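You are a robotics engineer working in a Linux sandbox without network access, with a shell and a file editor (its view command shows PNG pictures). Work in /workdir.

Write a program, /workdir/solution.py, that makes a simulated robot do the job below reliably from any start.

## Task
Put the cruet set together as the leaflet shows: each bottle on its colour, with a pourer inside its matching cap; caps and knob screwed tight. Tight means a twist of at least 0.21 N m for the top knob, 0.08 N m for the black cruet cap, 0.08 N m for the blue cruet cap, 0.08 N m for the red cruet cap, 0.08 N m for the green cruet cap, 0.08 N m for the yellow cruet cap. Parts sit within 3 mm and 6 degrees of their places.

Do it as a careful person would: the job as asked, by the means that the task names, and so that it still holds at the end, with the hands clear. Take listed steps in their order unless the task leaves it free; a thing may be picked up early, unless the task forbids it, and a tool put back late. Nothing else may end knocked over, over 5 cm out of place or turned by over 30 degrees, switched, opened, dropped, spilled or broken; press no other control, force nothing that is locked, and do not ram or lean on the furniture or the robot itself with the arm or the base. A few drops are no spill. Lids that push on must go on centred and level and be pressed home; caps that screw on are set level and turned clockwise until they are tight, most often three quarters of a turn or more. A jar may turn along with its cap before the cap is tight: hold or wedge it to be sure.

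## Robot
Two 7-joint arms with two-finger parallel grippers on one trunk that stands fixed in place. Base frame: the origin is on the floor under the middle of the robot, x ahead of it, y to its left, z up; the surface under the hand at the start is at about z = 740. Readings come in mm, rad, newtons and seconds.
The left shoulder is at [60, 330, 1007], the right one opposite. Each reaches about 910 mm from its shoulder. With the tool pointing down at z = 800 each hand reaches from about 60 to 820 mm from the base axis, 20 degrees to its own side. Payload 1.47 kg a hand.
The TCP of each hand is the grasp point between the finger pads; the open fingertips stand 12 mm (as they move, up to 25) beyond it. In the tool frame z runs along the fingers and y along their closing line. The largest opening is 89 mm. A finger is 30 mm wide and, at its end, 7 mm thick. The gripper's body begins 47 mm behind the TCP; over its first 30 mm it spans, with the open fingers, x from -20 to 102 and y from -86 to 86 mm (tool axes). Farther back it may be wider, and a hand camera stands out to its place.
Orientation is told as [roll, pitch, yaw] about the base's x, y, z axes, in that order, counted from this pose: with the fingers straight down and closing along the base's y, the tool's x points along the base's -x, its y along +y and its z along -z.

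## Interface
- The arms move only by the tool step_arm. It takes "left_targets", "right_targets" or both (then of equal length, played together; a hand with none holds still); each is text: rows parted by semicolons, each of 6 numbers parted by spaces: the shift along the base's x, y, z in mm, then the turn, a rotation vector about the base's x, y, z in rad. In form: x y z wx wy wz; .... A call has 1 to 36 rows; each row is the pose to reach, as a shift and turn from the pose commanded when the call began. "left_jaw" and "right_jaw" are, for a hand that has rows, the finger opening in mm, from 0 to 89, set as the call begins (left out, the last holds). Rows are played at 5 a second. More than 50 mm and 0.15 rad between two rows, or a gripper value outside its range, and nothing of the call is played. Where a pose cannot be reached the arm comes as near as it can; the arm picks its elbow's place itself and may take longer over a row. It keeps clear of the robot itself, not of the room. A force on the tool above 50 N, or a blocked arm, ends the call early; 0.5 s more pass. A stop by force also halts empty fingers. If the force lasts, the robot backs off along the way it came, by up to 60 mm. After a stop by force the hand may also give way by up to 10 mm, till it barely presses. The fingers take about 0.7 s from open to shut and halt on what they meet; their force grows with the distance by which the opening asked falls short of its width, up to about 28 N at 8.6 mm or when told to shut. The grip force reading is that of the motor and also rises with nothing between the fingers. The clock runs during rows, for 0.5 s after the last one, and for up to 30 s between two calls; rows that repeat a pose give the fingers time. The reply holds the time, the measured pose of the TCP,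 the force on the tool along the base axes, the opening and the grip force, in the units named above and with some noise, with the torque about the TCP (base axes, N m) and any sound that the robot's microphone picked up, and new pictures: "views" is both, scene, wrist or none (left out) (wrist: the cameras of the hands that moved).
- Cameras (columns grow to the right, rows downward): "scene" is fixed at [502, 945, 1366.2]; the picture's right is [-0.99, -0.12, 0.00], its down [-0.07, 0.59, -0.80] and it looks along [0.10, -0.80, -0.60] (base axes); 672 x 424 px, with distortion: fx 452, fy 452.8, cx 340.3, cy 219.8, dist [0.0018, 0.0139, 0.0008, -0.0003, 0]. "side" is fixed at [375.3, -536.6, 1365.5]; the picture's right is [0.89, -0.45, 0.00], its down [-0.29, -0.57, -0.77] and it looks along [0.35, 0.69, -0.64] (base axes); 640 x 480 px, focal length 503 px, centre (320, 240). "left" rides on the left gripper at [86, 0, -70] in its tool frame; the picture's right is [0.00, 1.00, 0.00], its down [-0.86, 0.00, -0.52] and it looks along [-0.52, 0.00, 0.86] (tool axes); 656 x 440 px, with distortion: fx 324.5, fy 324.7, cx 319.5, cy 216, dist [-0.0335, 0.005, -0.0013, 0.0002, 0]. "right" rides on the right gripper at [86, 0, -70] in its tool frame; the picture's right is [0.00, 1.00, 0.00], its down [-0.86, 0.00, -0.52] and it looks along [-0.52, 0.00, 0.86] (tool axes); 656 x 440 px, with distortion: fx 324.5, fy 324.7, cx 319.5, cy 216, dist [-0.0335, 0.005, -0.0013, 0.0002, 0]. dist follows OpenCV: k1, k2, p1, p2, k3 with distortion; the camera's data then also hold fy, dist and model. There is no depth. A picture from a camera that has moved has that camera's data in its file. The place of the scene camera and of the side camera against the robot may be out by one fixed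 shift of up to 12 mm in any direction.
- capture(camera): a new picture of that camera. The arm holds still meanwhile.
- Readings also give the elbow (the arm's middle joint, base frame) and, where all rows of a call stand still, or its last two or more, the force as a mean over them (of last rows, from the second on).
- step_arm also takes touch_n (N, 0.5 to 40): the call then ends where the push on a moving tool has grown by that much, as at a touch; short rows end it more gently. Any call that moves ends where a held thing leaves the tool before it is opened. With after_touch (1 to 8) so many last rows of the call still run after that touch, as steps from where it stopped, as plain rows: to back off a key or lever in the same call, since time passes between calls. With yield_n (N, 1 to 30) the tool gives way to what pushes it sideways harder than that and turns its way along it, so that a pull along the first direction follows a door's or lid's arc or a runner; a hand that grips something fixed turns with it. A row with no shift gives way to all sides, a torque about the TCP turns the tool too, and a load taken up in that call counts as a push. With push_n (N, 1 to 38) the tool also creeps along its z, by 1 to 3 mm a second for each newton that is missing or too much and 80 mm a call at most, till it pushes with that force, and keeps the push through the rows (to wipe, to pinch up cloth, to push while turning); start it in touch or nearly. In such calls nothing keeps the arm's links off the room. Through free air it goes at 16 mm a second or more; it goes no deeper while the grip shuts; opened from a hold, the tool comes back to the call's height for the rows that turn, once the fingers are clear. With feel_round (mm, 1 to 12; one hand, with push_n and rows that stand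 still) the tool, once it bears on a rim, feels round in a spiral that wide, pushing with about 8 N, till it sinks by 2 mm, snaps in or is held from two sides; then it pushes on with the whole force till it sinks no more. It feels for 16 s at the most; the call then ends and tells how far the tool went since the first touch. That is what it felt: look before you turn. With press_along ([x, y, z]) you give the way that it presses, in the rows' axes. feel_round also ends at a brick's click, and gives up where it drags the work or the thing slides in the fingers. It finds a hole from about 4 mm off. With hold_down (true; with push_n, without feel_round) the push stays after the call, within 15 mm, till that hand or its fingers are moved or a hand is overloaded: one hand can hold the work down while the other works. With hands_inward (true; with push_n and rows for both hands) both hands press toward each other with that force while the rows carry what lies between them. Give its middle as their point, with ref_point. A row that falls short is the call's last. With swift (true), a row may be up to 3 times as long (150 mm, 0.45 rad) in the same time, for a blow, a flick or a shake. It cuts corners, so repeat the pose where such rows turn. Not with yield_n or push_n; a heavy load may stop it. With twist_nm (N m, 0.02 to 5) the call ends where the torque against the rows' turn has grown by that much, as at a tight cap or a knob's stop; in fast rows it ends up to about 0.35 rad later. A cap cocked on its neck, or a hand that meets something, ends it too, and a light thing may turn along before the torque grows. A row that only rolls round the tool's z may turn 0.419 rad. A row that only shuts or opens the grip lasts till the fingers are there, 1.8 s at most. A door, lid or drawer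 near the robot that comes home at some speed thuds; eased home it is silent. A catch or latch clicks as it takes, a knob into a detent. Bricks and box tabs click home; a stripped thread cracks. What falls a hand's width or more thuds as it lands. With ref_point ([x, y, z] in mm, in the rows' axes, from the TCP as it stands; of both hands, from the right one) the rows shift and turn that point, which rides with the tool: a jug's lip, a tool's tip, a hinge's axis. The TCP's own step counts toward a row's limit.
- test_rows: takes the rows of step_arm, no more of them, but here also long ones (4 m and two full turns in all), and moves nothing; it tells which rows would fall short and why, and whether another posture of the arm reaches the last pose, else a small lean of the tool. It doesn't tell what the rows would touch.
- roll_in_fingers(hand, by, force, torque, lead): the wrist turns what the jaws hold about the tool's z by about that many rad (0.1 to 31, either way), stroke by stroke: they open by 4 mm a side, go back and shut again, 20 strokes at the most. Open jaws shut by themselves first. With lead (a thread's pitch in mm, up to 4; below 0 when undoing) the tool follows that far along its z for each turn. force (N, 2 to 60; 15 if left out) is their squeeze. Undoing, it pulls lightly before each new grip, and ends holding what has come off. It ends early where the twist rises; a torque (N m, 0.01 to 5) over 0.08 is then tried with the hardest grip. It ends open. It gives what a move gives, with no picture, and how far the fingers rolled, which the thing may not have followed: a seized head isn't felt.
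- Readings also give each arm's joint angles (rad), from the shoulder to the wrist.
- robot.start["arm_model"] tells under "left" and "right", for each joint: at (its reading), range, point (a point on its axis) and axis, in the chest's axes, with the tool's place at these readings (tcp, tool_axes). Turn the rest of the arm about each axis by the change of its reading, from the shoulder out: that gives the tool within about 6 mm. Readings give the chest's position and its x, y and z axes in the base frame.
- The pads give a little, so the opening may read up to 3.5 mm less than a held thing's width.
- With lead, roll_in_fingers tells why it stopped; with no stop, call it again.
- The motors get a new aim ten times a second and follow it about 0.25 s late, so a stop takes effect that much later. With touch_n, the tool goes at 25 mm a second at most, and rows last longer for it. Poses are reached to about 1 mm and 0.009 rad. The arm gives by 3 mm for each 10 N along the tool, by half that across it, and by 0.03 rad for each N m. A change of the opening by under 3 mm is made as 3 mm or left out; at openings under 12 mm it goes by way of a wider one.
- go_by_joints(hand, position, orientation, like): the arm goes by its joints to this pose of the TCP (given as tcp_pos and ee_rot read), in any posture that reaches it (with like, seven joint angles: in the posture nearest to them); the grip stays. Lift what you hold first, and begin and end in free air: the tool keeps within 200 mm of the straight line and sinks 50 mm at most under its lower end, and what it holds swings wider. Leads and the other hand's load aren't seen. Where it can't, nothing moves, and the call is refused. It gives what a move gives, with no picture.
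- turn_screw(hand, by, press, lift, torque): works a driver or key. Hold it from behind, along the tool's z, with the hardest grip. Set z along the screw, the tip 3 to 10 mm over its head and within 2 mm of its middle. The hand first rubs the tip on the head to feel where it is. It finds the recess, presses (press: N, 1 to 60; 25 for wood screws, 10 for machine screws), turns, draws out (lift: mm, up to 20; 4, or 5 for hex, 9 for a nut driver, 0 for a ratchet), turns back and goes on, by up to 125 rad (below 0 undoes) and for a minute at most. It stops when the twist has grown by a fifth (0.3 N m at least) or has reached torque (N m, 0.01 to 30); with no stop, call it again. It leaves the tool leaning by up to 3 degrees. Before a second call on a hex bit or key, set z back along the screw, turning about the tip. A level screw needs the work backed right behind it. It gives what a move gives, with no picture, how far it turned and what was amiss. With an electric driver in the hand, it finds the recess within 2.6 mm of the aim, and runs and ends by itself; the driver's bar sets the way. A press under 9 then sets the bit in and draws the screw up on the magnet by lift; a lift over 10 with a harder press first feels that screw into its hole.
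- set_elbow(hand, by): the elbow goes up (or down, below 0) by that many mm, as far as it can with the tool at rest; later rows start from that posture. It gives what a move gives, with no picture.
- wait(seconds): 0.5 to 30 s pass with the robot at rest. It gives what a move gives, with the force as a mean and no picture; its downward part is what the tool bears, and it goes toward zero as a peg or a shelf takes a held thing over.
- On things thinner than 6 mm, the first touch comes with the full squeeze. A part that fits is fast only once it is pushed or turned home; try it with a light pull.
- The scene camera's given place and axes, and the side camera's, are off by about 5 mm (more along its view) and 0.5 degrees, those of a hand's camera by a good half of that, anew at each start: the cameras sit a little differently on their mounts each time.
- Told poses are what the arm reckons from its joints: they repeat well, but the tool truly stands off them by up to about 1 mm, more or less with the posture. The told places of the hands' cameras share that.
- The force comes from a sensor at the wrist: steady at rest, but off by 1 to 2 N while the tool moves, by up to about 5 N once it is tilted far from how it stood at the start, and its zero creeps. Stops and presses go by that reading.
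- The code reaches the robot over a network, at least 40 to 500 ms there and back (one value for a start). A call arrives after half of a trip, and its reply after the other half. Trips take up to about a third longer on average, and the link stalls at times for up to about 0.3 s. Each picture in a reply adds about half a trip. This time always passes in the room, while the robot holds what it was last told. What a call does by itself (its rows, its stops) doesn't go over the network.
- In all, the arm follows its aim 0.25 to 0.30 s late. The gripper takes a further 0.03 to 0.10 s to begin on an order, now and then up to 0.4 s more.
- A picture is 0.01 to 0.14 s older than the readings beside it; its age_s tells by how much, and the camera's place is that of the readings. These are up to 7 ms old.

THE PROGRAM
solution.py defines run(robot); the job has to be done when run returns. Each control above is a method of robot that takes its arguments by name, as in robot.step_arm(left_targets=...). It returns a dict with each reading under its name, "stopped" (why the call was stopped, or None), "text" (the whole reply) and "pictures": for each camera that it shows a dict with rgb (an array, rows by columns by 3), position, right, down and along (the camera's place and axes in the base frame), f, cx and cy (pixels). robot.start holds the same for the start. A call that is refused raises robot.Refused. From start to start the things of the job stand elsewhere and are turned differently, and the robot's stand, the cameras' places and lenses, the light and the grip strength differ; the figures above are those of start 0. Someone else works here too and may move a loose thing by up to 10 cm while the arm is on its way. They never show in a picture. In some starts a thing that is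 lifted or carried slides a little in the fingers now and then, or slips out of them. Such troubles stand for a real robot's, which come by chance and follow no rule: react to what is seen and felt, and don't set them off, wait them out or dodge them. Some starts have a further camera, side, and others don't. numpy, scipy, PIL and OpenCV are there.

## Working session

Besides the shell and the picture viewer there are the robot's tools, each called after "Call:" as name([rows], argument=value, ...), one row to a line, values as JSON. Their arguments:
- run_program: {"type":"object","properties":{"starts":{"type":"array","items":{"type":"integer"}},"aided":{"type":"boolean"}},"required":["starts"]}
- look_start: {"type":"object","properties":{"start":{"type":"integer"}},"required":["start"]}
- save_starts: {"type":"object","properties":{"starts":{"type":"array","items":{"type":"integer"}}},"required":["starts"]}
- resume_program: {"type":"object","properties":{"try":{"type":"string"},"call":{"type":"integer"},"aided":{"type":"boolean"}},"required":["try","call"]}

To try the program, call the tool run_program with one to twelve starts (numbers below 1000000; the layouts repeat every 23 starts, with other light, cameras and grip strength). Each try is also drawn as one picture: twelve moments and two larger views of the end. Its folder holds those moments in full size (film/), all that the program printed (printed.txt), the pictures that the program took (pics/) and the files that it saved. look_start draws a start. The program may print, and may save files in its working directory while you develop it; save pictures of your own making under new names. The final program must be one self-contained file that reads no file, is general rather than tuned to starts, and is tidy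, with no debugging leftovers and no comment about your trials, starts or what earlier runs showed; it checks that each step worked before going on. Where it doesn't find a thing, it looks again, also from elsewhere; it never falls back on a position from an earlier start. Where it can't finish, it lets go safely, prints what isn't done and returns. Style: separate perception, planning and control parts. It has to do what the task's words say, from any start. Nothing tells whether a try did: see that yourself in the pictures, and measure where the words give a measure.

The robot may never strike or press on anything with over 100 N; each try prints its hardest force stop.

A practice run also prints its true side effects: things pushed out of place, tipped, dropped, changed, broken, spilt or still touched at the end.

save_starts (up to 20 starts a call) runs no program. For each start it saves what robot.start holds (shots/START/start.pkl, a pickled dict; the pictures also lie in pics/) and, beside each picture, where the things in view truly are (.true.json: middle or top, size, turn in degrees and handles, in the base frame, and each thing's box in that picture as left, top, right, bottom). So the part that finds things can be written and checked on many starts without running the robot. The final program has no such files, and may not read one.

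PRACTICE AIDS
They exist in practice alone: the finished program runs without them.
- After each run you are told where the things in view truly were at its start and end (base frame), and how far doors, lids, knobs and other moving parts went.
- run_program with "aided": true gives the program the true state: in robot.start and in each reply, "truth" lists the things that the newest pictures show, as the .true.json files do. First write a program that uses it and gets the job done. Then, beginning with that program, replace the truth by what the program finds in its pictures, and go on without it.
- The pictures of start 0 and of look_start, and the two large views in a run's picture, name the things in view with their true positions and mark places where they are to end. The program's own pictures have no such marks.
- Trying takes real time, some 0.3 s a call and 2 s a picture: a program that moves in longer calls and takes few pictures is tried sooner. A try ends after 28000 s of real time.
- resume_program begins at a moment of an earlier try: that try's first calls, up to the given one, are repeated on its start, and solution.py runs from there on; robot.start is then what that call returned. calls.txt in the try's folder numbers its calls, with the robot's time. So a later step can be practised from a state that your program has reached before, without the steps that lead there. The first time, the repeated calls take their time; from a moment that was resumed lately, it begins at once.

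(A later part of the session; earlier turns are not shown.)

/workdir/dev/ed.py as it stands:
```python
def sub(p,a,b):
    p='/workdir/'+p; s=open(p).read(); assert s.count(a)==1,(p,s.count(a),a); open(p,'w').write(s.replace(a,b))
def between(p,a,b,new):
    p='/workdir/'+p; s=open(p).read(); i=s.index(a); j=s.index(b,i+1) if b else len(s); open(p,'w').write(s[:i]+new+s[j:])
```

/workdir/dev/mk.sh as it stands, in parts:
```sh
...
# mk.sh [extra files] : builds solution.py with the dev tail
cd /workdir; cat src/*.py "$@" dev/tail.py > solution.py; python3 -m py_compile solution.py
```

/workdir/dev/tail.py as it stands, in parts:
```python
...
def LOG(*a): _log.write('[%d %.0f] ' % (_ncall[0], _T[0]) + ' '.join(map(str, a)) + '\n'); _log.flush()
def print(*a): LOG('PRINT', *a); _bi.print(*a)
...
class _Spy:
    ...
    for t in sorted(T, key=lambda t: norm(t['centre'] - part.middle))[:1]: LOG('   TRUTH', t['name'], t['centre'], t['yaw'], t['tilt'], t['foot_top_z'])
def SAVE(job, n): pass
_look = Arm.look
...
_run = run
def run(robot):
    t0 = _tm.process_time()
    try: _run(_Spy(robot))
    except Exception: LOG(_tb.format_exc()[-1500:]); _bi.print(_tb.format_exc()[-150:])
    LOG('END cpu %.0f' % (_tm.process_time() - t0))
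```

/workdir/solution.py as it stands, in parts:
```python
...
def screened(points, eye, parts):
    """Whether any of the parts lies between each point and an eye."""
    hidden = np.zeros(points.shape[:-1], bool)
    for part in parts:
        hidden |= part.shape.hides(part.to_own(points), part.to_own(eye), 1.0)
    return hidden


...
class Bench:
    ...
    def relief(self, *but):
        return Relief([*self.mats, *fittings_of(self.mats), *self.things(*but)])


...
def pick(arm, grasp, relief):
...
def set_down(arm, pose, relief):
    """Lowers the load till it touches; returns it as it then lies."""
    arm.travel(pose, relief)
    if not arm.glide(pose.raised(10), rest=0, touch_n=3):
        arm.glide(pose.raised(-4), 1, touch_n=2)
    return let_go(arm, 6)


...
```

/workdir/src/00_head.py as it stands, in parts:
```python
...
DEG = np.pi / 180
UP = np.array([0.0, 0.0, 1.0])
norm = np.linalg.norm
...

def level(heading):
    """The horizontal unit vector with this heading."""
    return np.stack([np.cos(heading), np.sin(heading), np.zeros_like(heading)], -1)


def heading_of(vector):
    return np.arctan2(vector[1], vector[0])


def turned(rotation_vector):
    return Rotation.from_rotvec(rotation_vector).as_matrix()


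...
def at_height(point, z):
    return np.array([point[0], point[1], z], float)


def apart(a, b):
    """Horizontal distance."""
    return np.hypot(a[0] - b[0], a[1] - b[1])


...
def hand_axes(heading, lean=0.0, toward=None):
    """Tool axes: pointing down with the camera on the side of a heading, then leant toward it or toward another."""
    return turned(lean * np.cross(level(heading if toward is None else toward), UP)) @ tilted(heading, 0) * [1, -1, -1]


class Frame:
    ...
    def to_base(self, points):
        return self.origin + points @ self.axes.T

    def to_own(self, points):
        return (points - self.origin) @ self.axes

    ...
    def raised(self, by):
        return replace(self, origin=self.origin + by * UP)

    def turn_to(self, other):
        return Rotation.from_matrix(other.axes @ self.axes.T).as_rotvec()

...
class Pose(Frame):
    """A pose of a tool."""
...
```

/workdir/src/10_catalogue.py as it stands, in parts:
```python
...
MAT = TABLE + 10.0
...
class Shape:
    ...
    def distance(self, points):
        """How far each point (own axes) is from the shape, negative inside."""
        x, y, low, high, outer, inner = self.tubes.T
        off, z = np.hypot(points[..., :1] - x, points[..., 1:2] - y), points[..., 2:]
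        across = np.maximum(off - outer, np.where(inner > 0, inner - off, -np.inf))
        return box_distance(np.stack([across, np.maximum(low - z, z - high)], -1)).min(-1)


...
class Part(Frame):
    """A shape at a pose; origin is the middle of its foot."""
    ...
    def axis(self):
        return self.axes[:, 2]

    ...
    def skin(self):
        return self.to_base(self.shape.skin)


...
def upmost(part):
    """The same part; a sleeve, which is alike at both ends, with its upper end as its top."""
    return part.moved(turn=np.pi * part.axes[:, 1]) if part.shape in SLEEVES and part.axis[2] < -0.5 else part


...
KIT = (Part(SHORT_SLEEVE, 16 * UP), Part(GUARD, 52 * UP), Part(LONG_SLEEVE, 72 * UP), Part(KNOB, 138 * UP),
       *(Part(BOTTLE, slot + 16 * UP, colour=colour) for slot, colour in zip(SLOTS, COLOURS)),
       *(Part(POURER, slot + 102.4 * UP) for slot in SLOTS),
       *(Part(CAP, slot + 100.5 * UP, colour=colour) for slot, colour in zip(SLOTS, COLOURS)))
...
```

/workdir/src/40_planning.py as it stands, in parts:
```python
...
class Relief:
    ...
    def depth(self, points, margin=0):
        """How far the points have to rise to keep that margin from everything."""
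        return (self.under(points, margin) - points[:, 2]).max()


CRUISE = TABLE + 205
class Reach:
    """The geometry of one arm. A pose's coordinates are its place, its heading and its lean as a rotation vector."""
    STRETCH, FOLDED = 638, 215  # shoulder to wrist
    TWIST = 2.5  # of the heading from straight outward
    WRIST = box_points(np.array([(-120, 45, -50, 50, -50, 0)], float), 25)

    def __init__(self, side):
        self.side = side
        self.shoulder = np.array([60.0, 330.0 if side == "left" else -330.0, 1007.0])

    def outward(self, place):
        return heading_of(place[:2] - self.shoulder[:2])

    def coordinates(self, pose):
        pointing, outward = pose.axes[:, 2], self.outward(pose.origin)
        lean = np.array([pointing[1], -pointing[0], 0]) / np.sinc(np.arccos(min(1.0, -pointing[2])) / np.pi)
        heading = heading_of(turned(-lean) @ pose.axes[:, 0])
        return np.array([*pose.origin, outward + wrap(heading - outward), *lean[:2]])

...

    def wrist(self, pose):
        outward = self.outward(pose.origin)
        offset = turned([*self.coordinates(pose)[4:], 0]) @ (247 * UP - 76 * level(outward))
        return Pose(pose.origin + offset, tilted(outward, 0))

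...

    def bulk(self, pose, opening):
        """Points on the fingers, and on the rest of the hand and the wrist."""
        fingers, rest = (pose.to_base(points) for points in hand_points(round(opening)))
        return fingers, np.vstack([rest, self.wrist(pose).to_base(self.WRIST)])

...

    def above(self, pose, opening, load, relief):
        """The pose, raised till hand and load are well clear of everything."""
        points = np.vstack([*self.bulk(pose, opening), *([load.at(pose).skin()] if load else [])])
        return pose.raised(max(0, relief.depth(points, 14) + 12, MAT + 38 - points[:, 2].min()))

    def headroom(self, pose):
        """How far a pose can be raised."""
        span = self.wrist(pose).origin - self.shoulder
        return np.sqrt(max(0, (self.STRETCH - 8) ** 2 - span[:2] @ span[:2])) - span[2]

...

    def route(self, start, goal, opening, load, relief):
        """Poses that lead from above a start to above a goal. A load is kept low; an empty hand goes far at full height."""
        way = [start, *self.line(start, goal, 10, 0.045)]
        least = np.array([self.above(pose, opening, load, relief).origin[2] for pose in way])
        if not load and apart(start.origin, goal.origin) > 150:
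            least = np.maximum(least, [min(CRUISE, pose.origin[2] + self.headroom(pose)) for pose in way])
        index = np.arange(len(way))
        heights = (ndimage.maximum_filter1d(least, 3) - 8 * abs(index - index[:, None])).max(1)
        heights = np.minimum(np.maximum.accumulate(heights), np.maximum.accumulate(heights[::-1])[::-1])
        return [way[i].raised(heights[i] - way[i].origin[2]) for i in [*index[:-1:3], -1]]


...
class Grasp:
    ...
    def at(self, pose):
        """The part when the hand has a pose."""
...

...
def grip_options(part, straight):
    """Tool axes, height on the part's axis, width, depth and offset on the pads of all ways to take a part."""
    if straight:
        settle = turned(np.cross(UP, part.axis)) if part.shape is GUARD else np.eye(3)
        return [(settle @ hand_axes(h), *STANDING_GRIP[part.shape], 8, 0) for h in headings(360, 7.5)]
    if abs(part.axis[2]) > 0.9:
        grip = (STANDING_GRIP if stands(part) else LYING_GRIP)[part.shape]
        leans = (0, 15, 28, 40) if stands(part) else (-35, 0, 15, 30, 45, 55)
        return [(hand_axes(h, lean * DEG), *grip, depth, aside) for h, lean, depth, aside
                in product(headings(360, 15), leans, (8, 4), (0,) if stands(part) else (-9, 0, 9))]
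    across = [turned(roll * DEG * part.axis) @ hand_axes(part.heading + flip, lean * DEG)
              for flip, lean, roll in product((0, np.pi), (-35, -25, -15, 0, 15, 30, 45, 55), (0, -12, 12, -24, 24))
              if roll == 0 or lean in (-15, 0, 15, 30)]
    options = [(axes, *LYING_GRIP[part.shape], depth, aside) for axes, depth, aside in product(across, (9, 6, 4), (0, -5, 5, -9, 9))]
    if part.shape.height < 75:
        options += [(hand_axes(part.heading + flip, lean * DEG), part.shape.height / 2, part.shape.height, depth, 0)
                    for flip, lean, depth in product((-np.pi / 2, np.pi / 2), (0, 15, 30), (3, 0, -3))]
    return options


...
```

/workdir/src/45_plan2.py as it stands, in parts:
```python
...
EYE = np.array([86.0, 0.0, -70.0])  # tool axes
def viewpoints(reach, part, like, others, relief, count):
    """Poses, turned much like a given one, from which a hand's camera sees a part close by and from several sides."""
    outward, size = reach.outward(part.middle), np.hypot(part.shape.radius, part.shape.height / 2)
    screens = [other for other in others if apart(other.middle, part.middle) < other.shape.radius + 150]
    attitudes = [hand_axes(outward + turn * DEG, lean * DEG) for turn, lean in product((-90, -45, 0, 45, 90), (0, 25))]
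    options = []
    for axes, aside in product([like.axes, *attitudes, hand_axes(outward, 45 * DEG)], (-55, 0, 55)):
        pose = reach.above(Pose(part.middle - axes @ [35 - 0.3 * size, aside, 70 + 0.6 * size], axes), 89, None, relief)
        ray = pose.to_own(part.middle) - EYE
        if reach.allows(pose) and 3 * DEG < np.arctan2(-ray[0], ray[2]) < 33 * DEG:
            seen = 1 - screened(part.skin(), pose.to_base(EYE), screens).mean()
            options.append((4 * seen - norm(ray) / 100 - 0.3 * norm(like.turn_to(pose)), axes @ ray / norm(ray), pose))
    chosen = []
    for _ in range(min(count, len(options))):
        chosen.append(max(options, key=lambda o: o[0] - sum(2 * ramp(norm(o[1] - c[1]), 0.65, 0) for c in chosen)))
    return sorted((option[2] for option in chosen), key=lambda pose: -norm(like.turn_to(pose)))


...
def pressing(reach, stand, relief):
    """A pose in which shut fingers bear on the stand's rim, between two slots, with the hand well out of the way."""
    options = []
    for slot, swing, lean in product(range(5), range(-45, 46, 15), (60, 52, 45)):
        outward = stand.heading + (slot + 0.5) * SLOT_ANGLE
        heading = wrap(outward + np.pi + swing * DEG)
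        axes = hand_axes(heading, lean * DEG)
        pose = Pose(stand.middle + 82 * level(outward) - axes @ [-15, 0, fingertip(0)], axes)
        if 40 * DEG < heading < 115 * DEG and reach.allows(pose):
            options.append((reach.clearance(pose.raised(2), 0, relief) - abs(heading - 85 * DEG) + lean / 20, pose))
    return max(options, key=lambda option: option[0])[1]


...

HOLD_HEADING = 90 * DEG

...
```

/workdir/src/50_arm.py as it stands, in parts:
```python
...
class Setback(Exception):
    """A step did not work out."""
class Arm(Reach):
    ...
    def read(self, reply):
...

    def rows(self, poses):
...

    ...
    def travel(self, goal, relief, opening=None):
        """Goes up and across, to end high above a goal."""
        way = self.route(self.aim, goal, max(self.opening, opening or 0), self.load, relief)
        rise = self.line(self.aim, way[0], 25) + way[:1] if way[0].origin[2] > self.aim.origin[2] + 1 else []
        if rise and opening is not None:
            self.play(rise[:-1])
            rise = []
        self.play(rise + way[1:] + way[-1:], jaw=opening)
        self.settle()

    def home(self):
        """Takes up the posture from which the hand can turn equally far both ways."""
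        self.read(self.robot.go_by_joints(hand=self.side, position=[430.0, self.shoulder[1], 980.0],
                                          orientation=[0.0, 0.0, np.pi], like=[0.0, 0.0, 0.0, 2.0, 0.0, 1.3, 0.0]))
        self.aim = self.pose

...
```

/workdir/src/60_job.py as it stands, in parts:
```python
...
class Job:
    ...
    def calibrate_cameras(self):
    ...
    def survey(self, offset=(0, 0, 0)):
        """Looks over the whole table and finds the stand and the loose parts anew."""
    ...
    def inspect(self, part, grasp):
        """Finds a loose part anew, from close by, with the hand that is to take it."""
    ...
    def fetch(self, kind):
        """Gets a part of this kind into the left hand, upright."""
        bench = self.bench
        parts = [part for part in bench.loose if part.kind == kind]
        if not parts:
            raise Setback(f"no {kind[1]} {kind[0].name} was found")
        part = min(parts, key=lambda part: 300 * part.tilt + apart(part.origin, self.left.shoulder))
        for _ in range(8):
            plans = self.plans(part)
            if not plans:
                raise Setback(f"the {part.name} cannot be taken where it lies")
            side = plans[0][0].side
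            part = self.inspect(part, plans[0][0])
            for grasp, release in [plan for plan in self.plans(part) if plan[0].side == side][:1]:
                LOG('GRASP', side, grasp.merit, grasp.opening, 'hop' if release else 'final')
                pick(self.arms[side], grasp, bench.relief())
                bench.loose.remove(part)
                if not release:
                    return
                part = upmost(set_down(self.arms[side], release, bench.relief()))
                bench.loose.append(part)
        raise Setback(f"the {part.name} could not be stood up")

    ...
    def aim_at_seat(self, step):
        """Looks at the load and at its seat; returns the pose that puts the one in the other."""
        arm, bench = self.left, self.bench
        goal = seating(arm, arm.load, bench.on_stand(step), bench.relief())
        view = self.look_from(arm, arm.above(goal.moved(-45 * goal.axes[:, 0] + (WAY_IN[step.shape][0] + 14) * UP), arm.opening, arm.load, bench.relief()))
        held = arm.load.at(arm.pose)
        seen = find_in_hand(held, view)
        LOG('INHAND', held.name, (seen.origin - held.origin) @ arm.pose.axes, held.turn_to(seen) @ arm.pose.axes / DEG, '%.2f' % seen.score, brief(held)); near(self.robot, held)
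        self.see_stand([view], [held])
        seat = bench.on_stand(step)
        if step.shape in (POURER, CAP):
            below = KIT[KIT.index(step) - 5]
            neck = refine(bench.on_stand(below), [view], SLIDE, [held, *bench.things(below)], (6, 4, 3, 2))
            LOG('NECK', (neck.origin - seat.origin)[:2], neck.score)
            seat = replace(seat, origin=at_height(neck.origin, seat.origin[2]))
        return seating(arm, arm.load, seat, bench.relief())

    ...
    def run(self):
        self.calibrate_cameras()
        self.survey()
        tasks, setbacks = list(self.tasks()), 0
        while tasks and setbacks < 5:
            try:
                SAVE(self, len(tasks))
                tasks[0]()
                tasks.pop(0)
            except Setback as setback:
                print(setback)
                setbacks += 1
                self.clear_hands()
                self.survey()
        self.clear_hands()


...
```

```bash
cd /workdir; grep -v ' \. \|STAND\|GOAL\|GRASP' runs/019_start5/log.txt | sed 's/^\(.*INSPECT\).*->/\1/' | cut -c1-130 | sed -n '10,$p' | head -150
```

```text
[76 154]    TRUTH short sleeve [401.0, 250.0, 774.0] -100.0 0 [756.0, 792.0]
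[76 154] ==== FIT guard
[82 166] INSPECT guard(629.3,493.6,750.8 t0 h0.5 s0.91)
[82 166]    TRUTH ring guard [634.0, 493.0, 760.0] 90.0 0 [750.0, 770.0]
[88 176] INHAND guard [-0.   0.   0.3] [0.  0.7 1.5] 0.71 guard(356.2,257.6,904.5 t0 h-23.9 s0.91)
[88 176]    TRUTH ring guard [361.0, 255.0, 914.0] 65.0 0 [903.0, 924.0]
[95 187] CHECK guard [-0.2  0.5 -1.3] -1.7 deg 0.65
[95 187]    TRUTH ring guard [405.0, 247.0, 802.0] 61.0 0 [792.0, 812.0]
[97 189] GUARD -5.1 guard(400.2,250.6,792.8 t0 h-28.9 s0.89)
[97 189]    TRUTH ring guard [405.0, 247.0, 802.0] 61.0 0 [792.0, 812.0]
[97 189]    TRUTH cruet stand [400.0, 250.0, 815.0] -6.0 0 [740.0, 890.0]
[105 201] GUARD 0.0 guard(400.3,250.5,792.7 t0 h-23.9 s0.88)
[105 201]    TRUTH ring guard [405.0, 248.0, 802.0] 66.0 0 [792.0, 812.0]
[105 201]    TRUTH cruet stand [400.0, 250.0, 815.0] -6.0 0 [740.0, 890.0]
[105 201] ==== FIT long sleeve
[107 206] PRINT left arm: a pose is out of reach
[135 241] SURVEY stand(400.2,250.5,740.0 t0 h-24.1 s0.77) 17 17 green bottle(565.1,5.7,749.8 t0 h0.0 s0.85) blue bottle(553.4,99.8
[135 241] ==== FIT long sleeve
[141 269] INSPECT long sleeve(568.7,635.5,739.9 t0 h-0.0 s0.80)
[141 269]    TRUTH long sleeve [569.0, 635.0, 773.0] -96.0 0 [740.0, 806.0]
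[147 279] INHAND long sleeve [ 0.6 -0.  -0.4] [ 0.  -0.5  0. ] 0.63 long sleeve(355.1,259.8,903.8 t0 h-42.0 s0.80)
[147 279]    TRUTH long sleeve [356.0, 260.0, 937.0] -138.0 0 [904.0, 970.0]
[155 301] CHECK long sleeve [-0.1  0.1  0.8] -0.0 deg 0.58
[155 301]    TRUTH long sleeve [400.0, 250.0, 845.0] -138.0 0 [812.0, 878.0]
[155 301] ==== FIT knob
[161 313] INSPECT knob(510.1,425.1,750.2 t0 h-0.1 s0.77)
[161 313]    TRUTH top knob [510.0, 425.0, 763.0] 90.0 0 [750.0, 776.0]
[167 322] INHAND knob [-0.1  0.   1.1] [-0.  2.  0.] 0.52 knob(355.5,256.8,904.2 t0 h-24.0 s0.77)
[167 322]    TRUTH top knob [356.0, 257.0, 917.0] 66.0 1 [904.0, 930.0]
[183 358] CHECK knob [-0.1  0.2  5.7] 0.0 deg 0.78
[183 358]    TRUTH top knob [400.0, 250.0, 897.0] -101.0 0 [884.0, 910.0]
[183 358] ==== TIGHTEN knob
[194 390] PRINT the left hand shut to 28 mm instead of 32 mm
[223 436] SURVEY stand(402.8,254.9,740.0 t0 h-27.1 s0.78) 15 15 green bottle(565.3,5.7,749.9 t0 h-0.0 s0.84) blue bottle(553.4,99.
[223 436] ==== TIGHTEN knob
[234 484] PRINT the left hand shut to 28 mm instead of 32 mm
[263 528] SURVEY stand(407.2,258.8,740.0 t0 h-30.3 s0.78) 15 15 green bottle(565.2,5.8,749.9 t0 h0.0 s0.84) blue bottle(553.4,99.7
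[263 528] ==== TIGHTEN knob
[274 575] PRINT the left hand shut to 29 mm instead of 32 mm
[303 620] SURVEY stand(410.8,263.0,740.0 t0 h-33.4 s0.78) 15 15 green bottle(565.2,5.7,749.9 t0 h0.0 s0.84) blue bottle(553.6,99.7
[303 620] ==== TIGHTEN knob
[314 666] PRINT the left hand shut to 28 mm instead of 32 mm
[343 711] SURVEY stand(412.0,263.8,740.0 t0 h-33.6 s0.78) 15 15 green bottle(565.3,5.5,749.9 t0 h-0.0 s0.84) blue bottle(553.6,99.
[346 729] END cpu 122
```

```bash
cd /workdir && cat > dev/lg.py <<'E'
#!/usr/bin/env python3
# lg.py RUN first last [q] : log lines of these calls
import sys,re,glob
a,b=int(sys.argv[2]),int(sys.argv[3])
for l in open(glob.glob(f'/workdir/runs/{sys.argv[1]}/log.txt')[0]):
    m=re.match(r'\[(\d+) ',l)
    if m and a<=int(m.group(1))<=b:
        l=re.sub(r'^\[(\d+) \d+\] +\.? ?',r'\1 ',l.rstrip()).replace(', ',' ')
        if len(sys.argv)<5: l=re.sub(r' q( -?\d\.\d){7}','',l); l=re.sub(r'\] \[\S+ \S+ (\S+)\] F',r'] y\1 F',l)
        print(l.replace('stopped in ','').replace(' (left hand)','').replace(' (right hand)','')[:230])
E
chmod +x dev/lg.py; dev/lg.py 019_start5 106 107 q; dev/lg.py 019_start5 168 194;  dev/lg.py 019_start5 228 234; grep -n PRINT runs/019_start7/log.txt | cut -c1-100
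```

```text
106 l 14 jaw=89 [499.3 593.1 945.7] [0.0 0.78 -2.604] F [0.4 -0.4 -0.4] T [0.06 0.01 0.06] w 88.8 q -0.4 -0.1 0.0 2.5 1.2 -0.2 -1.0
107 l 5 touch_n=4 [498.8 592.1 941.0] [0.0 0.771 -2.611] F [0.3 -0.2 -0.4] T [0.04 0.0 0.04] w 88.5 q -0.3 -0.0 -0.0 2.5 1.3 -0.1 -1.1 ["left hand out of reach approached as far as the arm can: row 1 (row 1: the arm can't take tha
107 PRINT left arm: a pose is out of reach
168 l 3  [400.5 249.6 933.8] y2.988 F [0.3 0.0 -0.3] T [-0.01 0.05 0.01] w 31.6
169 l 6 touch_n=4 [400.8 250.6 927.8] y2.988 F [0.5 -0.1 -0.1] T [0.02 0.08 0.01] w 31.6
170 l 12 touch_n=3 [400.0 249.8 917.7] y2.986 F [-0.5 -1.3 -0.2] T [0.13 0.02 0.02] w 31.6 ['row 10: TOUCH']
171 l 1 jaw=39.6 [400.3 250.6 918.0] y2.988 F [0.6 -0.1 0.4] T [0.03 0.1 0.01] w 39.2
172 l 7  [400.2 250.2 918.8] y-1.072 F [0.5 -0.3 0.2] T [0.04 0.08 0.01] w 39.2
173 l 1 jaw=0 [399.8 250.0 918.1] y-1.072 F [-0.2 -0.8 1.2] T [-0.01 0.16 0.02] w 31.9
174 l 1  [399.8 250.0 918.1] y-1.072 F [-0.9 -0.4 4.8] T [0.01 0.19 0.02] w 31.9
175 l 19 twist_nm=0.06 [400.0 249.6 917.1] y0.611 F [-2.2 -0.3 4.7] T [-0.02 0.12 0.04] w 31.9
176 l 1 jaw=38.9 [400.0 249.6 917.1] y0.611 F [0.5 -0.3 0.2] T [0.05 0.08 0.01] w 38.9
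177 l 14  [400.2 249.7 917.5] y-1.073 F [0.6 0.0 0.1] T [0.01 0.1 0.01] w 38.9
178 l 1 jaw=0 [400.2 249.6 917.6] y-1.073 F [0.5 0.3 0.2] T [-0.03 0.11 0.02] w 31.6
179 l 1  [400.2 249.6 917.6] y-1.073 F [-1.5 0.0 6.6] T [0.0 0.18 0.02] w 31.6
180 l 19 twist_nm=0.06 [400.5 249.9 916.6] y0.611 F [-3.0 -0.2 6.7] T [0.02 0.17 0.04] w 31.6
181 l 1 jaw=38.9 [400.5 250.0 916.4] y0.611 F [0.8 -0.2 0.5] T [0.04 0.12 0.0] w 38.9
182 l 19 jaw=89 [366.7 257.8 945.4] y2.911 F [0.6 0.0 0.2] T [0.01 0.1 0.01] w 88.8
183 view 50
183 STAND stand(400.7,249.7,740.0 t0 h-23.8 s0.66) stand(400.7,249.7,740.0 t0 h-23.9 s0.75)
183 CHECK knob [-0.1  0.2  5.7] 0.0 deg 0.78
183 TRUTH top knob [400.0 250.0 897.0] -101.0 0 [884.0 910.0]
183 ==== TIGHTEN knob
184 l 10  [329.5 520.8 950.6] y-2.529 F [0.7 -0.1 0.3] T [0.03 0.11 0.01] w 88.8
185 r 25 jaw=0 [441.0 165.3 944.6] y-1.562 F [0.0 -0.4 0.1] T [0.01 -0.01 0.0] w 0.0
186 r 10 touch_n=4 [442.0 164.3 787.7] y-1.564 F [-0.2 -0.3 -0.1] T [0.03 -0.02 -0.03] w 0.0
187 r 14 touch_n=3 [442.3 164.2 780.8] y-1.564 F [0.1 -0.4 0.6] T [-0.01 -0.01 0.0] w 0.0 ['row 11: TOUCH']
188 r 6  [442.3 164.1 780.7] y-1.562 F [-2.1 -3.3 7.6] T [0.01 0.06 0.03] w 0.0
189 l 10 jaw=89 [366.3 257.5 945.6] y2.906 F [0.7 0.1 0.3] T [-0.01 0.12 0.01] w 88.8
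190 view 51
190 STAND stand(400.9,249.6,740.0 t0 h-23.9 s0.72) stand(400.9,249.6,740.0 t0 h-23.9 s0.83)
191 l 19 jaw=42 [402.2 249.8 918.1] y-1.07 F [4.5 0.7 5.7] T [0.06 0.04 0.05] w 45.9
192 l 2 touch_n=4 [402.5 250.2 916.8] y-1.066 F [4.2 0.6 5.2] T [0.04 0.06 0.01] w 45.9
193 l 2  [402.4 250.2 916.6] y-1.066 F [4.1 0.3 5.2] T [0.06 0.06 0.01] w 45.9
194 l 1 jaw=0 [398.3 250.5 916.8] y-1.063 F [-7.0 0.3 7.5] T [0.06 0.2 0.02] w 27.7
194 PRINT the left hand shut to 28 mm instead of 32 mm
228 r 6  [439.0 167.7 781.1] y-1.632 F [-2.3 -3.2 7.5] T [0.01 0.05 0.0] w 0.0
229 l 10 jaw=89 [368.1 261.3 945.5] y2.93 F [1.0 -0.1 0.2] T [0.04 0.17 0.02] w 88.8
230 view 64
230 STAND stand(403.1,254.4,740.0 t0 h-27.0 s0.72) stand(403.1,254.4,740.0 t0 h-27.0 s0.81)
231 l 19 jaw=42 [404.5 255.1 918.0] y-1.056 F [3.8 2.2 5.3] T [0.12 0.1 -0.02] w 45.9
232 l 2 touch_n=4 [404.2 255.0 917.1] y-1.056 F [3.7 2.0 4.9] T [0.07 0.13 -0.01] w 45.9
233 l 2  [404.0 255.0 916.9] y-1.051 F [3.8 1.4 5.3] T [0.12 0.12 -0.01] w 45.9
234 l 1 jaw=0 [401.4 254.2 915.8] y-1.056 F [-4.1 0.2 6.0] T [-0.04 0.23 0.03] w 28.0
234 PRINT the left hand shut to 28 mm instead of 32 mm
213:[154 353] PRINT the left hand shut to 28 mm instead of 32 mm
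254:[191 445] PRINT left arm: stopped in row 19 (left hand): the held thing left the tool; the comma
298:[231 540] PRINT left arm: stopped in row 1 (left hand): the held thing left the tool; the comman
342:[271 635] PRINT the left hand shut to 42 mm instead of 32 mm
386:[311 731] PRINT the left hand shut to 43 mm instead of 32 mm
```

```bash
cd /workdir && grep -o "row 1: the arm can't.*" runs/019_start5/log.txt; python3 - <<'E'
exec(open('/workdir/dev/ed.py').read())
P='src/40_planning.py'
sub(P,'''    TWIST = 2.5  # of the heading from straight outward
''','''    UPPER_ARM, FOREARM = 298, 351
''')
between(P,'    def wrist(','    def bulk(','''    def elbow(self, wrist):
        span = wrist - self.shoulder
        length = norm(span)
        along = min(self.UPPER_ARM, (length ** 2 + self.UPPER_ARM ** 2 - self.FOREARM ** 2) / (2 * length))
        return self.shoulder + along * span / length + np.sqrt(self.UPPER_ARM ** 2 - along ** 2) * unit(across(UP, span))

    def wrist(self, pose):
        """The wrist joint stands off the tool's axis, on the side of the elbow; its x points back to that axis."""
        pointing = pose.axes[:, 2]
        side = -level(self.outward(pose.origin))
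        for _ in range(2):
            side = unit(across(self.elbow(pose.origin - 247 * pointing + 76 * side) - pose.origin, pointing))
        return Pose(pose.origin - 247 * pointing + 76 * side, np.column_stack([-side, np.cross(pointing, side), -pointing]))

    def twist(self, pose):
        """The angle of the last joint."""
        return heading_of(pose.axes[:, 0] @ self.wrist(pose).axes)

    def allows(self, pose):
        """Whether a pose is in reach and well away from those in which the tool's axis meets the elbow."""
        wrist = self.wrist(pose)
        elbow = across(self.elbow(wrist.origin) - pose.origin, pose.axes[:, 2])
        return (abs(self.twist(pose)) < 2.55 and self.FOLDED < norm(wrist.origin - self.shoulder) < self.STRETCH
                and norm(elbow) > 110 + 1.2 * max(0, elbow[2]) * (pose.axes[:, 2] @ level(self.outward(pose.origin)) > 0))

''')
between(P,'    def above(','    def headroom(','''    def above(self, pose, load, relief):
        """The pose, raised till the load and the hand, however far it is open, are well clear of everything."""
        points = [load.at(pose).skin()] if load else []
        points = np.vstack(points + [np.vstack(self.bulk(pose, opening)) for opening in ([load.width] if load else [20, 89])])
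        return pose.raised(max(0, relief.depth(points, 14) + 14, MAT + 38 - points[:, 2].min()))

''')
sub(P,'def route(self, start, goal, opening, load, relief)','def route(self, start, goal, load, relief)')
sub(P,'self.above(pose, opening, load, relief)','self.above(pose, load, relief)')
sub(P,'''    across = [turned(''','''    crosswise = [turned(''')
sub(P,'''              for flip, lean, roll in''','''                 for flip, lean, roll in''')
sub(P,'''              if roll == 0''','''                 if roll == 0''')
sub(P,'product(across, ','product(crosswise, ')
sub('src/10_catalogue.py','across = np.maximum(off','aside = np.maximum(off'); sub('src/10_catalogue.py','np.stack([across,','np.stack([aside,')
sub('src/00_head.py','def level(','''def unit(vector):
    return vector / (norm(vector) + 1e-12)


def across(vector, direction):
    """The part of a vector that is square to a direction."""
    return vector - direction * (vector @ direction) / (direction @ direction)


def level(''')
sub('src/50_arm.py','max(self.opening, opening or 0), ','')
sub('src/50_arm.py','    def home(','''    def can_visit(self, stops, relief):
        """Whether the arm can travel to each of these poses in turn, with the load given beside it, and right itself."""
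        last = stops[-1][0].origin
        upright = hand_axes(self.outward(last), 25 * DEG if apart(last, self.shoulder) > 640 else 0)
        keys = [self.aim]
        for goal, load in [*stops, (Pose(at_height(last - 80 * level(self.outward(last)), CRUISE), upright), None)]:
            way = self.route(keys[-1], goal, load, relief)
            keys += [way[i] for i in np.unique(np.linspace(0, len(way) - 1, 10).round().astype(int))] + [goal]
        try:
            return "fall short" not in self.robot.test_rows(**self.rows(keys[1:]))["text"]
        except self.robot.Refused:
            return False

    def home(''')
Q='src/45_plan2.py'
between(Q,'    attitudes = ','    chosen = []','''    heading, options = reach.coordinates(like)[3], []
    attitudes = [*product([heading, *(outward + np.radians([-90, -45, 0, 45, 90]))], (0, 22)), (outward, 40)]
    for (heading, lean), aside in product(attitudes, (-55, 0, 55)):
        axes = hand_axes(heading, lean * DEG)
        pose = reach.above(Pose(part.middle - axes @ [35 - 0.3 * size, aside, 70 + 0.6 * size], axes), None, relief)
        ray = pose.to_own(part.middle) - EYE
        if reach.allows(pose) and 3 * DEG < np.arctan2(-ray[0], ray[2]) < 33 * DEG:
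            seen = 1 - screened(part.skin(), pose.to_base(EYE), screens).mean()
            options.append((4 * seen - norm(ray) / 100 - 0.3 * norm(like.turn_to(pose)) - (lean / 35) ** 3, unit(axes @ ray), pose))
''')
sub(Q,"if 40 * DEG < heading < 115 * DEG and reach.allows(pose):","if 70 * DEG < heading < 120 * DEG:")
sub(Q,"abs(heading - 85 * DEG)","abs(heading - 95 * DEG)")
sub(Q,"HOLD_HEADING = 90","HOLD_HEADING = 95")
J='src/60_job.py'
sub(J,"arm.opening, arm.load, bench.relief()))","arm.load, bench.relief()))")
between(J,"            side = plans[0][0].side","        raise Setback(f\"the {part.name} could not be stood",'''            arm = self.arms[plans[0][0].side]
            part = self.inspect(part, plans[0][0])
            plans = [plan for plan in self.plans(part) if plan[0].side == arm.side]
            for grasp, release in plans[:25]:
                if arm.can_visit([(grasp.pose, None)] + ([(release, grasp)] if release else []), bench.relief()):
                    break
            else:
                continue
            LOG('GRASP', arm.side, '%.1f' % grasp.merit, grasp.opening, arm.coordinates(grasp.pose), arm.coordinates(release) if release else 'final')
            pick(arm, grasp, bench.relief())
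            bench.loose.remove(part)
            if not release:
                return
            part = upmost(set_down(arm, release, bench.relief()))
            bench.loose.append(part)
''')
sub(J,'''        self.calibrate_cameras()
        self.survey()
        tasks, setbacks = list(self.tasks()), 0
''','''        tasks, setbacks = RESTORE(self, [self.calibrate_cameras, self.survey, *self.tasks()]), 0
''')
sub('dev/tail.py','def SAVE(job, n): pass','''import io as _io, base64 as _b64
_IDS = {**{'s' + v.name: v for v in list(globals().values()) if isinstance(v, (Shape, Slab))}, **{'k%d' % i: p for i, p in enumerate(KIT)}}
class _P(_pk.Pickler):
    def persistent_id(s, o): return next((k for k, v in _IDS.items() if v is o), None) if isinstance(o, (Shape, Slab, Part)) else None
class _U(_pk.Unpickler):
    def persistent_load(s, k): return _IDS[k]
def _pack(v): return [_pack(x) for x in v] if isinstance(v, list) else ('PART', dict(vars(v))) if isinstance(v, Part) and v not in KIT else v
def _unpack(v): return [_unpack(x) for x in v] if isinstance(v, list) else Part(**v[1]) if isinstance(v, tuple) and v[0] == 'PART' else v
def SAVE(job, n):
    with open('state%d.pkl' % _ncall[0], 'wb') as f:
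        _P(f).dump((n, _ncall[0], {k: _pack(v) for k, v in vars(job.bench).items()}, {h: vars(a.camera) for h, a in job.arms.items()}, job.tightened))
def RESTORE(job, tasks):
    if '_STATE' not in globals(): return tasks
    n, calls, b, cams, job.tightened = _U(_io.BytesIO(_b64.b64decode(_STATE))).load(); _ncall[0] += calls
    vars(job.bench).update({k: _unpack(v) for k, v in b.items()})
    for h, c in cams.items(): vars(job.arms[h].camera).update(c)
    return tasks[-n:]''')
sub('dev/tail.py',"    try: _run(_Spy(robot))","    robot = _Spy(robot)\n    if '_STATE' in globals(): robot.start = robot.wait(seconds=0.5)\n    try: _run(robot)")
E
cat > dev/res.sh <<'E'
#!/bin/sh
# res.sh RUN CALL : builds solution.py to resume from that saved state
cd /workdir; echo "_STATE = '$(base64 -w0 runs/$1/state$2.pkl)'" > tmp/state.py; shift; shift; dev/mk.sh tmp/state.py "$@"
E
chmod +x dev/res.sh; dev/mk.sh; python3 - <<'E'
exec(open('/workdir/dev/lib.py').read())
R=Reach('right')
for (x,y,z,h,l) in ((400,150,945,90,87),(400,150,818,90,87),(400,60,818,100,87),(420,260,818,100,87),(420,150,790,90,55),(420,150,945,90,55)):
    p=Pose(np.array([x,y,z*1.]),hand_axes(h*DEG,l*DEG)); print(R.twist(p),R.allows(p),R.wrist(p).origin)
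L=Reach('left')
for r in (350,450,550,650,750):
    print(r,[max([l for l in range(0,61,3) if all(L.allows(Pose(np.array([60+r,330,z*1.]),hand_axes(h*DEG,l*DEG))) for z in (780,900))],default=-1) for h in range(0,181,15)],[min([l for l in range(0,-41,-3) if all(L.allows(Pose(np.array([60+r,330,z*1.]),hand_axes(h*DEG,l*DEG))) for z in (780,900))],default=1) for h in range(0,181,30)])
E
export OMP_NUM_THREADS=1 OPENBLAS_NUM_THREADS=1; python3 dev/t13.py
```

```text
row 1: the arm can't take that pose from this posture; short by 26.0 mm and 0.0 rad)"]
2.4889593090975484 False [ 353.85  -93.5  1018.23]
2.7247281142621604 False [369.23 -93.02 900.32]
2.674791558351211 False [ 408.53 -185.36  898.7 ]
2.488160986575804 False [416.78  12.17 891.19]
2.212186380345086 True [359.1  -26.25 968.92]
1.733188504097635 True [ 345.    -45.28 1096.74]
350 [12, 15, 18, 36, 45, 48, 45, 42, 27, 12, -1, -1, -1] [-39, -39, -39, -39, -39, -18, 1]
450 [21, 27, 39, 48, 51, 51, 51, 60, 45, 15, -1, -1, -1] [-39, -39, -39, -39, -39, -39, 1]
550 [27, 36, 45, 54, 57, 60, 60, 60, 60, 45, -1, -1, -1] [-33, -36, -39, -39, -39, -39, 1]
650 [33, 45, 54, 60, 60, 60, 60, 33, 18, 12, -1, -1, -1] [-9, -12, -18, -39, -39, -39, 1]
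750 [42, 54, 60, 60, 60, -1, -1, -1, -1, -1, -1, -1, -1] [1, 1, 1, 1, -39, -39, 1]
23: |bottle l15 |bottle r0 |bottle l15 |P r30>30 t73>73 m4.7 r-15>58 t73>0 m5.1 |P r15 |P r15 |cap r0 |cap r0 |cap l15 |cap r-35>55 t90>0 m6.1 (15s)
24: |bottle l12>0 t90>90 m6.1 r55>-35 t90>0 m5.2 |bottle l15 |bottle r15 |P l0>-34 t107>73 m6.2 r55>-18 t73>0 m4.4 |P r0 |cap r30>28 t88>90 m6.5 r55>-35 t90>0 m5.7 (26s)
25: |bottle l15 |bottle l15 |P l-15>58 t73>0 m4.9 |P l15 |P r15 |P r30>30 t108>108 m5.2 l15>-20 t108>73 m5.8 r55>-18 t73>0 m4.4 |cap r0 |cap r15 |cap r-35>54 t89>0 m5.5 (23s)
26: |short l0>0 t90>90 m3.4 l-35>55 t90>0 m4.3 |bottle l15 |bottle r15 |P r15 |P r0 |P r0 |cap r0 |cap r-35>56 t91>0 m5.0 |cap r0 |cap r0 (13s)
4: |short l-35>55 t90>0 m2.5 |bottle l15 |bottle r0 |P r0 |P r0 |P r0 |cap r0 |cap r-35>55 t90>0 m6.1 |cap r0 |cap r15 |cap l55>-34 t89>0 m5.7 (16s)
5: |bottle l15 |bottle l15 |P l15 |P l15 |cap r15 |cap r15 |cap r0 (5s)
6: |bottle l28 |bottle r0 |bottle r15 |bottle r0 |P r0 |P r15 |P r0 |P r15 |cap r0 |cap l-25>-25 t90>90 m6.5 r-35>55 t90>0 m5.9 |cap r0 |cap r30>29 t89>90 m6.6 r-35>55 t90>0 m5.9 |cap r0 (20s)
7: |bottle r15 |bottle r0 |P r0 |P r15 |P r15 |cap l55>-35 t90>0 m5.6 |cap r0 |cap r0 |cap r0 (12s)
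8: |short NONEshort(503,481,748 t90 0.00) |bottle l-35>55 t90>0 m5.3 |bottle r0 |bottle r0 |bottle r0 |P r0 |P r0 |P r0 |P r0 |P r0 |cap r0 |cap r0 |cap r30>29 t89>90 m5.9 r-35>55 t90>0 m5.9 |cap r0 (17s)
9: |bottle l-12>0 t90>90 m6.5 r55>-35 t90>0 m6.2 |bottle r28 |bottle r15 |P r0 |P r0 |cap r0 |cap r0 |cap r0 |cap r15 |cap r0 (14s)
10: |bottle l15 |bottle r15 |P l15 |P r30>30 t73>73 m4.2 r55>-18 t73>0 m4.4 |cap r15 (8s)
11: |bottle r15 |bottle r0 |bottle r0 |bottle r15 |P r0 |P r0 |P r0 |P r15 |cap r0 |cap r15 |cap r15 |cap r15 (8s)
```

Call:
run_program(starts=[5,7,23], aided=true)

```text
start 5: the program ran to its end; ended at 321 s after 148 calls; force stops 1, the hardest at 79 N; side effects: cruet knob is still touched; picture: runs/020_start5/film.png
truly, at the start (base frame, mm): cruet stand middle [608.0, 261.0, 815.0], turned -5.0 degrees; short sleeve middle [505.0, 508.0, 768.0], turned -41.0 degrees; long sleeve middle [569.0, 635.0, 773.0], turned -96.0 degrees; ring guard middle [634.0, 493.0, 760.0], turned 90.0 degrees; black banded cruet middle [665.0, 5.0, 798.0], turned -90.0 degrees; pourer middle [617.0, 19.0, 763.0], turned -128.0 degrees; blue banded cruet middle [553.0, 99.0, 798.0], turned -156.0 degrees; pourer middle [487.0, 31.0, 763.0], turned 155.0 degrees; red banded cruet middle [701.0, 101.0, 798.0], turned -54.0 degrees; pourer middle [723.0, 30.0, 763.0], turned -27.0 degrees; green banded cruet middle [565.0, 5.0, 798.0], turned -90.0 degrees; pourer middle [573.0, -76.0, 763.0], turned -26.0 degrees; yellow banded cruet middle [629.0, 105.0, 798.0], turned 174.0 degrees; pourer middle [761.0, 36.0, 763.0], turned -2.0 degrees; top knob middle [510.0, 425.0, 763.0], turned 90.0 degrees; black cruet cap middle [519.0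, -100.0, 766.0], turned -172.0 degrees
truly, at the end (base frame, mm): cruet stand middle [340.0, 113.0, 816.0], turned -11.0 degrees; short sleeve middle [340.0, 113.0, 774.0], turned -117.0 degrees; long sleeve middle [340.0, 113.0, 845.0], turned -143.0 degrees; ring guard middle [344.0, 110.0, 802.0], turned 61.0 degrees; black banded cruet middle [665.0, 5.0, 798.0], turned -90.0 degrees; pourer middle [617.0, 19.0, 763.0], turned -128.0 degrees; blue banded cruet middle [553.0, 99.0, 798.0], turned -156.0 degrees; pourer middle [487.0, 31.0, 763.0], turned 155.0 degrees; red banded cruet middle [701.0, 101.0, 798.0], turned -54.0 degrees; pourer middle [723.0, 30.0, 763.0], turned -27.0 degrees; green banded cruet middle [565.0, 5.0, 798.0], turned -90.0 degrees; pourer middle [573.0, -76.0, 763.0], turned -26.0 degrees; yellow banded cruet middle [629.0, 105.0, 798.0], turned 174.0 degrees; pourer middle [761.0, 36.0, 763.0], turned -2.0 degrees; top knob middle [340.0, 113.0, 899.0], turned 35.0 degrees; black cruet cap middle [519.0, -100.0, 766.0], turned -172.0 degrees
the stand is not where it was
 row 8 (left hand): the force on the tool passed its limit at 79 N (the readings are from after the stop); the commanded pose is now the measured one

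start 7: the program ran to its end; ended at 2443 s after 1208 calls; force stops 0; side effects: none; picture: runs/020_start7/film.png
truly, at the start (base frame, mm): cruet stand middle [639.0, 200.0, 815.0], turned -101.0 degrees; short sleeve middle [500.0, 557.0, 768.0], turned -87.0 degrees; long sleeve middle [457.0, 587.0, 773.0], turned 140.0 degrees; ring guard middle [649.0, 537.0, 760.0], turned 1.0 degrees; black banded cruet middle [558.0, -204.0, 798.0], turned 120.0 degrees; pourer middle [648.0, -85.0, 763.0], turned -15.0 degrees; blue banded cruet middle [515.0, 30.0, 798.0], turned -90.0 degrees; pourer middle [613.0, -39.0, 763.0], turned -40.0 degrees; red banded cruet middle [676.0, 32.0, 798.0], turned -66.0 degrees; pourer middle [753.0, -18.0, 763.0], turned -117.0 degrees; green banded cruet middle [522.0, -74.0, 798.0], turned 174.0 degrees; pourer middle [570.0, -48.0, 763.0], turned 175.0 degrees; yellow banded cruet middle [615.0, 30.0, 798.0], turned -90.0 degrees; pourer middle [747.0, -81.0, 763.0], turned 107.0 degrees; top knob middle [510.0, 375.0, 763.0], turned 90.0 degrees; black cruet cap middle [584.0, -130.0, 766.0], turned 121.0 degrees
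truly, at the end (base frame, mm): cruet stand middle [421.0, 208.0, 815.0], turned -62.0 degrees; short sleeve middle [421.0, 208.0, 774.0], turned -82.0 degrees; long sleeve middle [421.0, 208.0, 845.0], turned 131.0 degrees; ring guard middle [421.0, 203.0, 802.0], turned 9.0 degrees; black banded cruet middle [368.0, 181.0, 804.0], turned 164.0 degrees; pourer middle [446.0, 262.0, 855.0], turned 53.0 degrees; blue banded cruet middle [430.0, 153.0, 804.0], turned -47.0 degrees; pourer middle [479.0, 200.0, 855.0], turned 1.0 degrees; red banded cruet middle [479.0, 200.0, 804.0], turned -26.0 degrees; pourer middle [378.0, 249.0, 855.0], turned -67.0 degrees; green banded cruet middle [446.0, 261.0, 804.0], turned -123.0 degrees; pourer middle [430.0, 153.0, 855.0], turned -148.0 degrees; yellow banded cruet middle [378.0, 249.0, 804.0], turned -56.0 degrees; pourer middle [368.0, 180.0, 855.0], turned 149.0 degrees; top knob middle [421.0, 208.0, 891.0], turned 80.0 degrees; black cruet cap middle [368.0, 181.0, 856.0], turned 173.0 degrees
the stand is not where it was

start 23: the program ran to its end; ended at 2791 s after 1300 calls; force stops 0; side effects: none; picture: runs/020_start23/film.png
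truly, at the start (base frame, mm): cruet stand middle [645.0, 214.0, 815.0], turned 2.0 degrees; short sleeve middle [483.0, 530.0, 768.0], turned -117.0 degrees; long sleeve middle [553.0, 571.0, 773.0], turned -62.0 degrees; ring guard middle [678.0, 412.0, 760.0], turned -87.0 degrees; black banded cruet middle [690.0, -69.0, 798.0], turned -43.0 degrees; pourer middle [456.0, -80.0, 753.0], turned -46.0 degrees; blue banded cruet middle [509.0, 31.0, 798.0], turned -87.0 degrees; pourer middle [748.0, -162.0, 763.0], turned -131.0 degrees; red banded cruet middle [683.0, 33.0, 798.0], turned 61.0 degrees; pourer middle [601.0, -48.0, 763.0], turned -7.0 degrees; green banded cruet middle [560.0, -164.0, 798.0], turned -109.0 degrees; pourer middle [797.0, -62.0, 750.0], turned 154.0 degrees; yellow banded cruet middle [606.0, 63.0, 798.0], turned -41.0 degrees; pourer middle [762.0, -102.0, 763.0], turned -141.0 degrees; top knob middle [510.0, 375.0, 763.0], turned 90.0 degrees; black cruet cap middle [441.0, -179.0, 755.0], turned -83.0 degrees
truly, at the end (base frame, mm): cruet stand middle [411.0, 200.0, 815.0], turned 1.0 degrees; short sleeve middle [411.0, 201.0, 774.0], turned -176.0 degrees; long sleeve middle [411.0, 200.0, 845.0], turned -106.0 degrees; ring guard middle [408.0, 205.0, 802.0], turned -143.0 degrees; black banded cruet middle [412.0, 142.0, 804.0], turned -33.0 degrees; pourer middle [467.0, 183.0, 855.0], turned -18.0 degrees; blue banded cruet middle [467.0, 183.0, 804.0], turned -76.0 degrees; pourer middle [356.0, 181.0, 855.0], turned -95.0 degrees; red banded cruet middle [445.0, 248.0, 804.0], turned 98.0 degrees; pourer middle [446.0, 248.0, 855.0], turned 18.0 degrees; green banded cruet middle [376.0, 246.0, 804.0], turned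 -56.0 degrees; pourer middle [384.0, -4.0, 750.0], turned -74.0 degrees; yellow banded cruet middle [356.0, 181.0, 804.0], turned -49.0 degrees; pourer middle [377.0, 246.0, 855.0], turned -87.0 degrees; top knob middle [411.0, 200.0, 891.0], turned 59.0 degrees; black cruet cap middle [441.0, -179.0, 755.0], turned -83.0 degrees
the pourer could not be stood up
the pourer could not be stood up
the pourer could not be stood up
the pourer could not be stood up
the pourer could not be stood up
```

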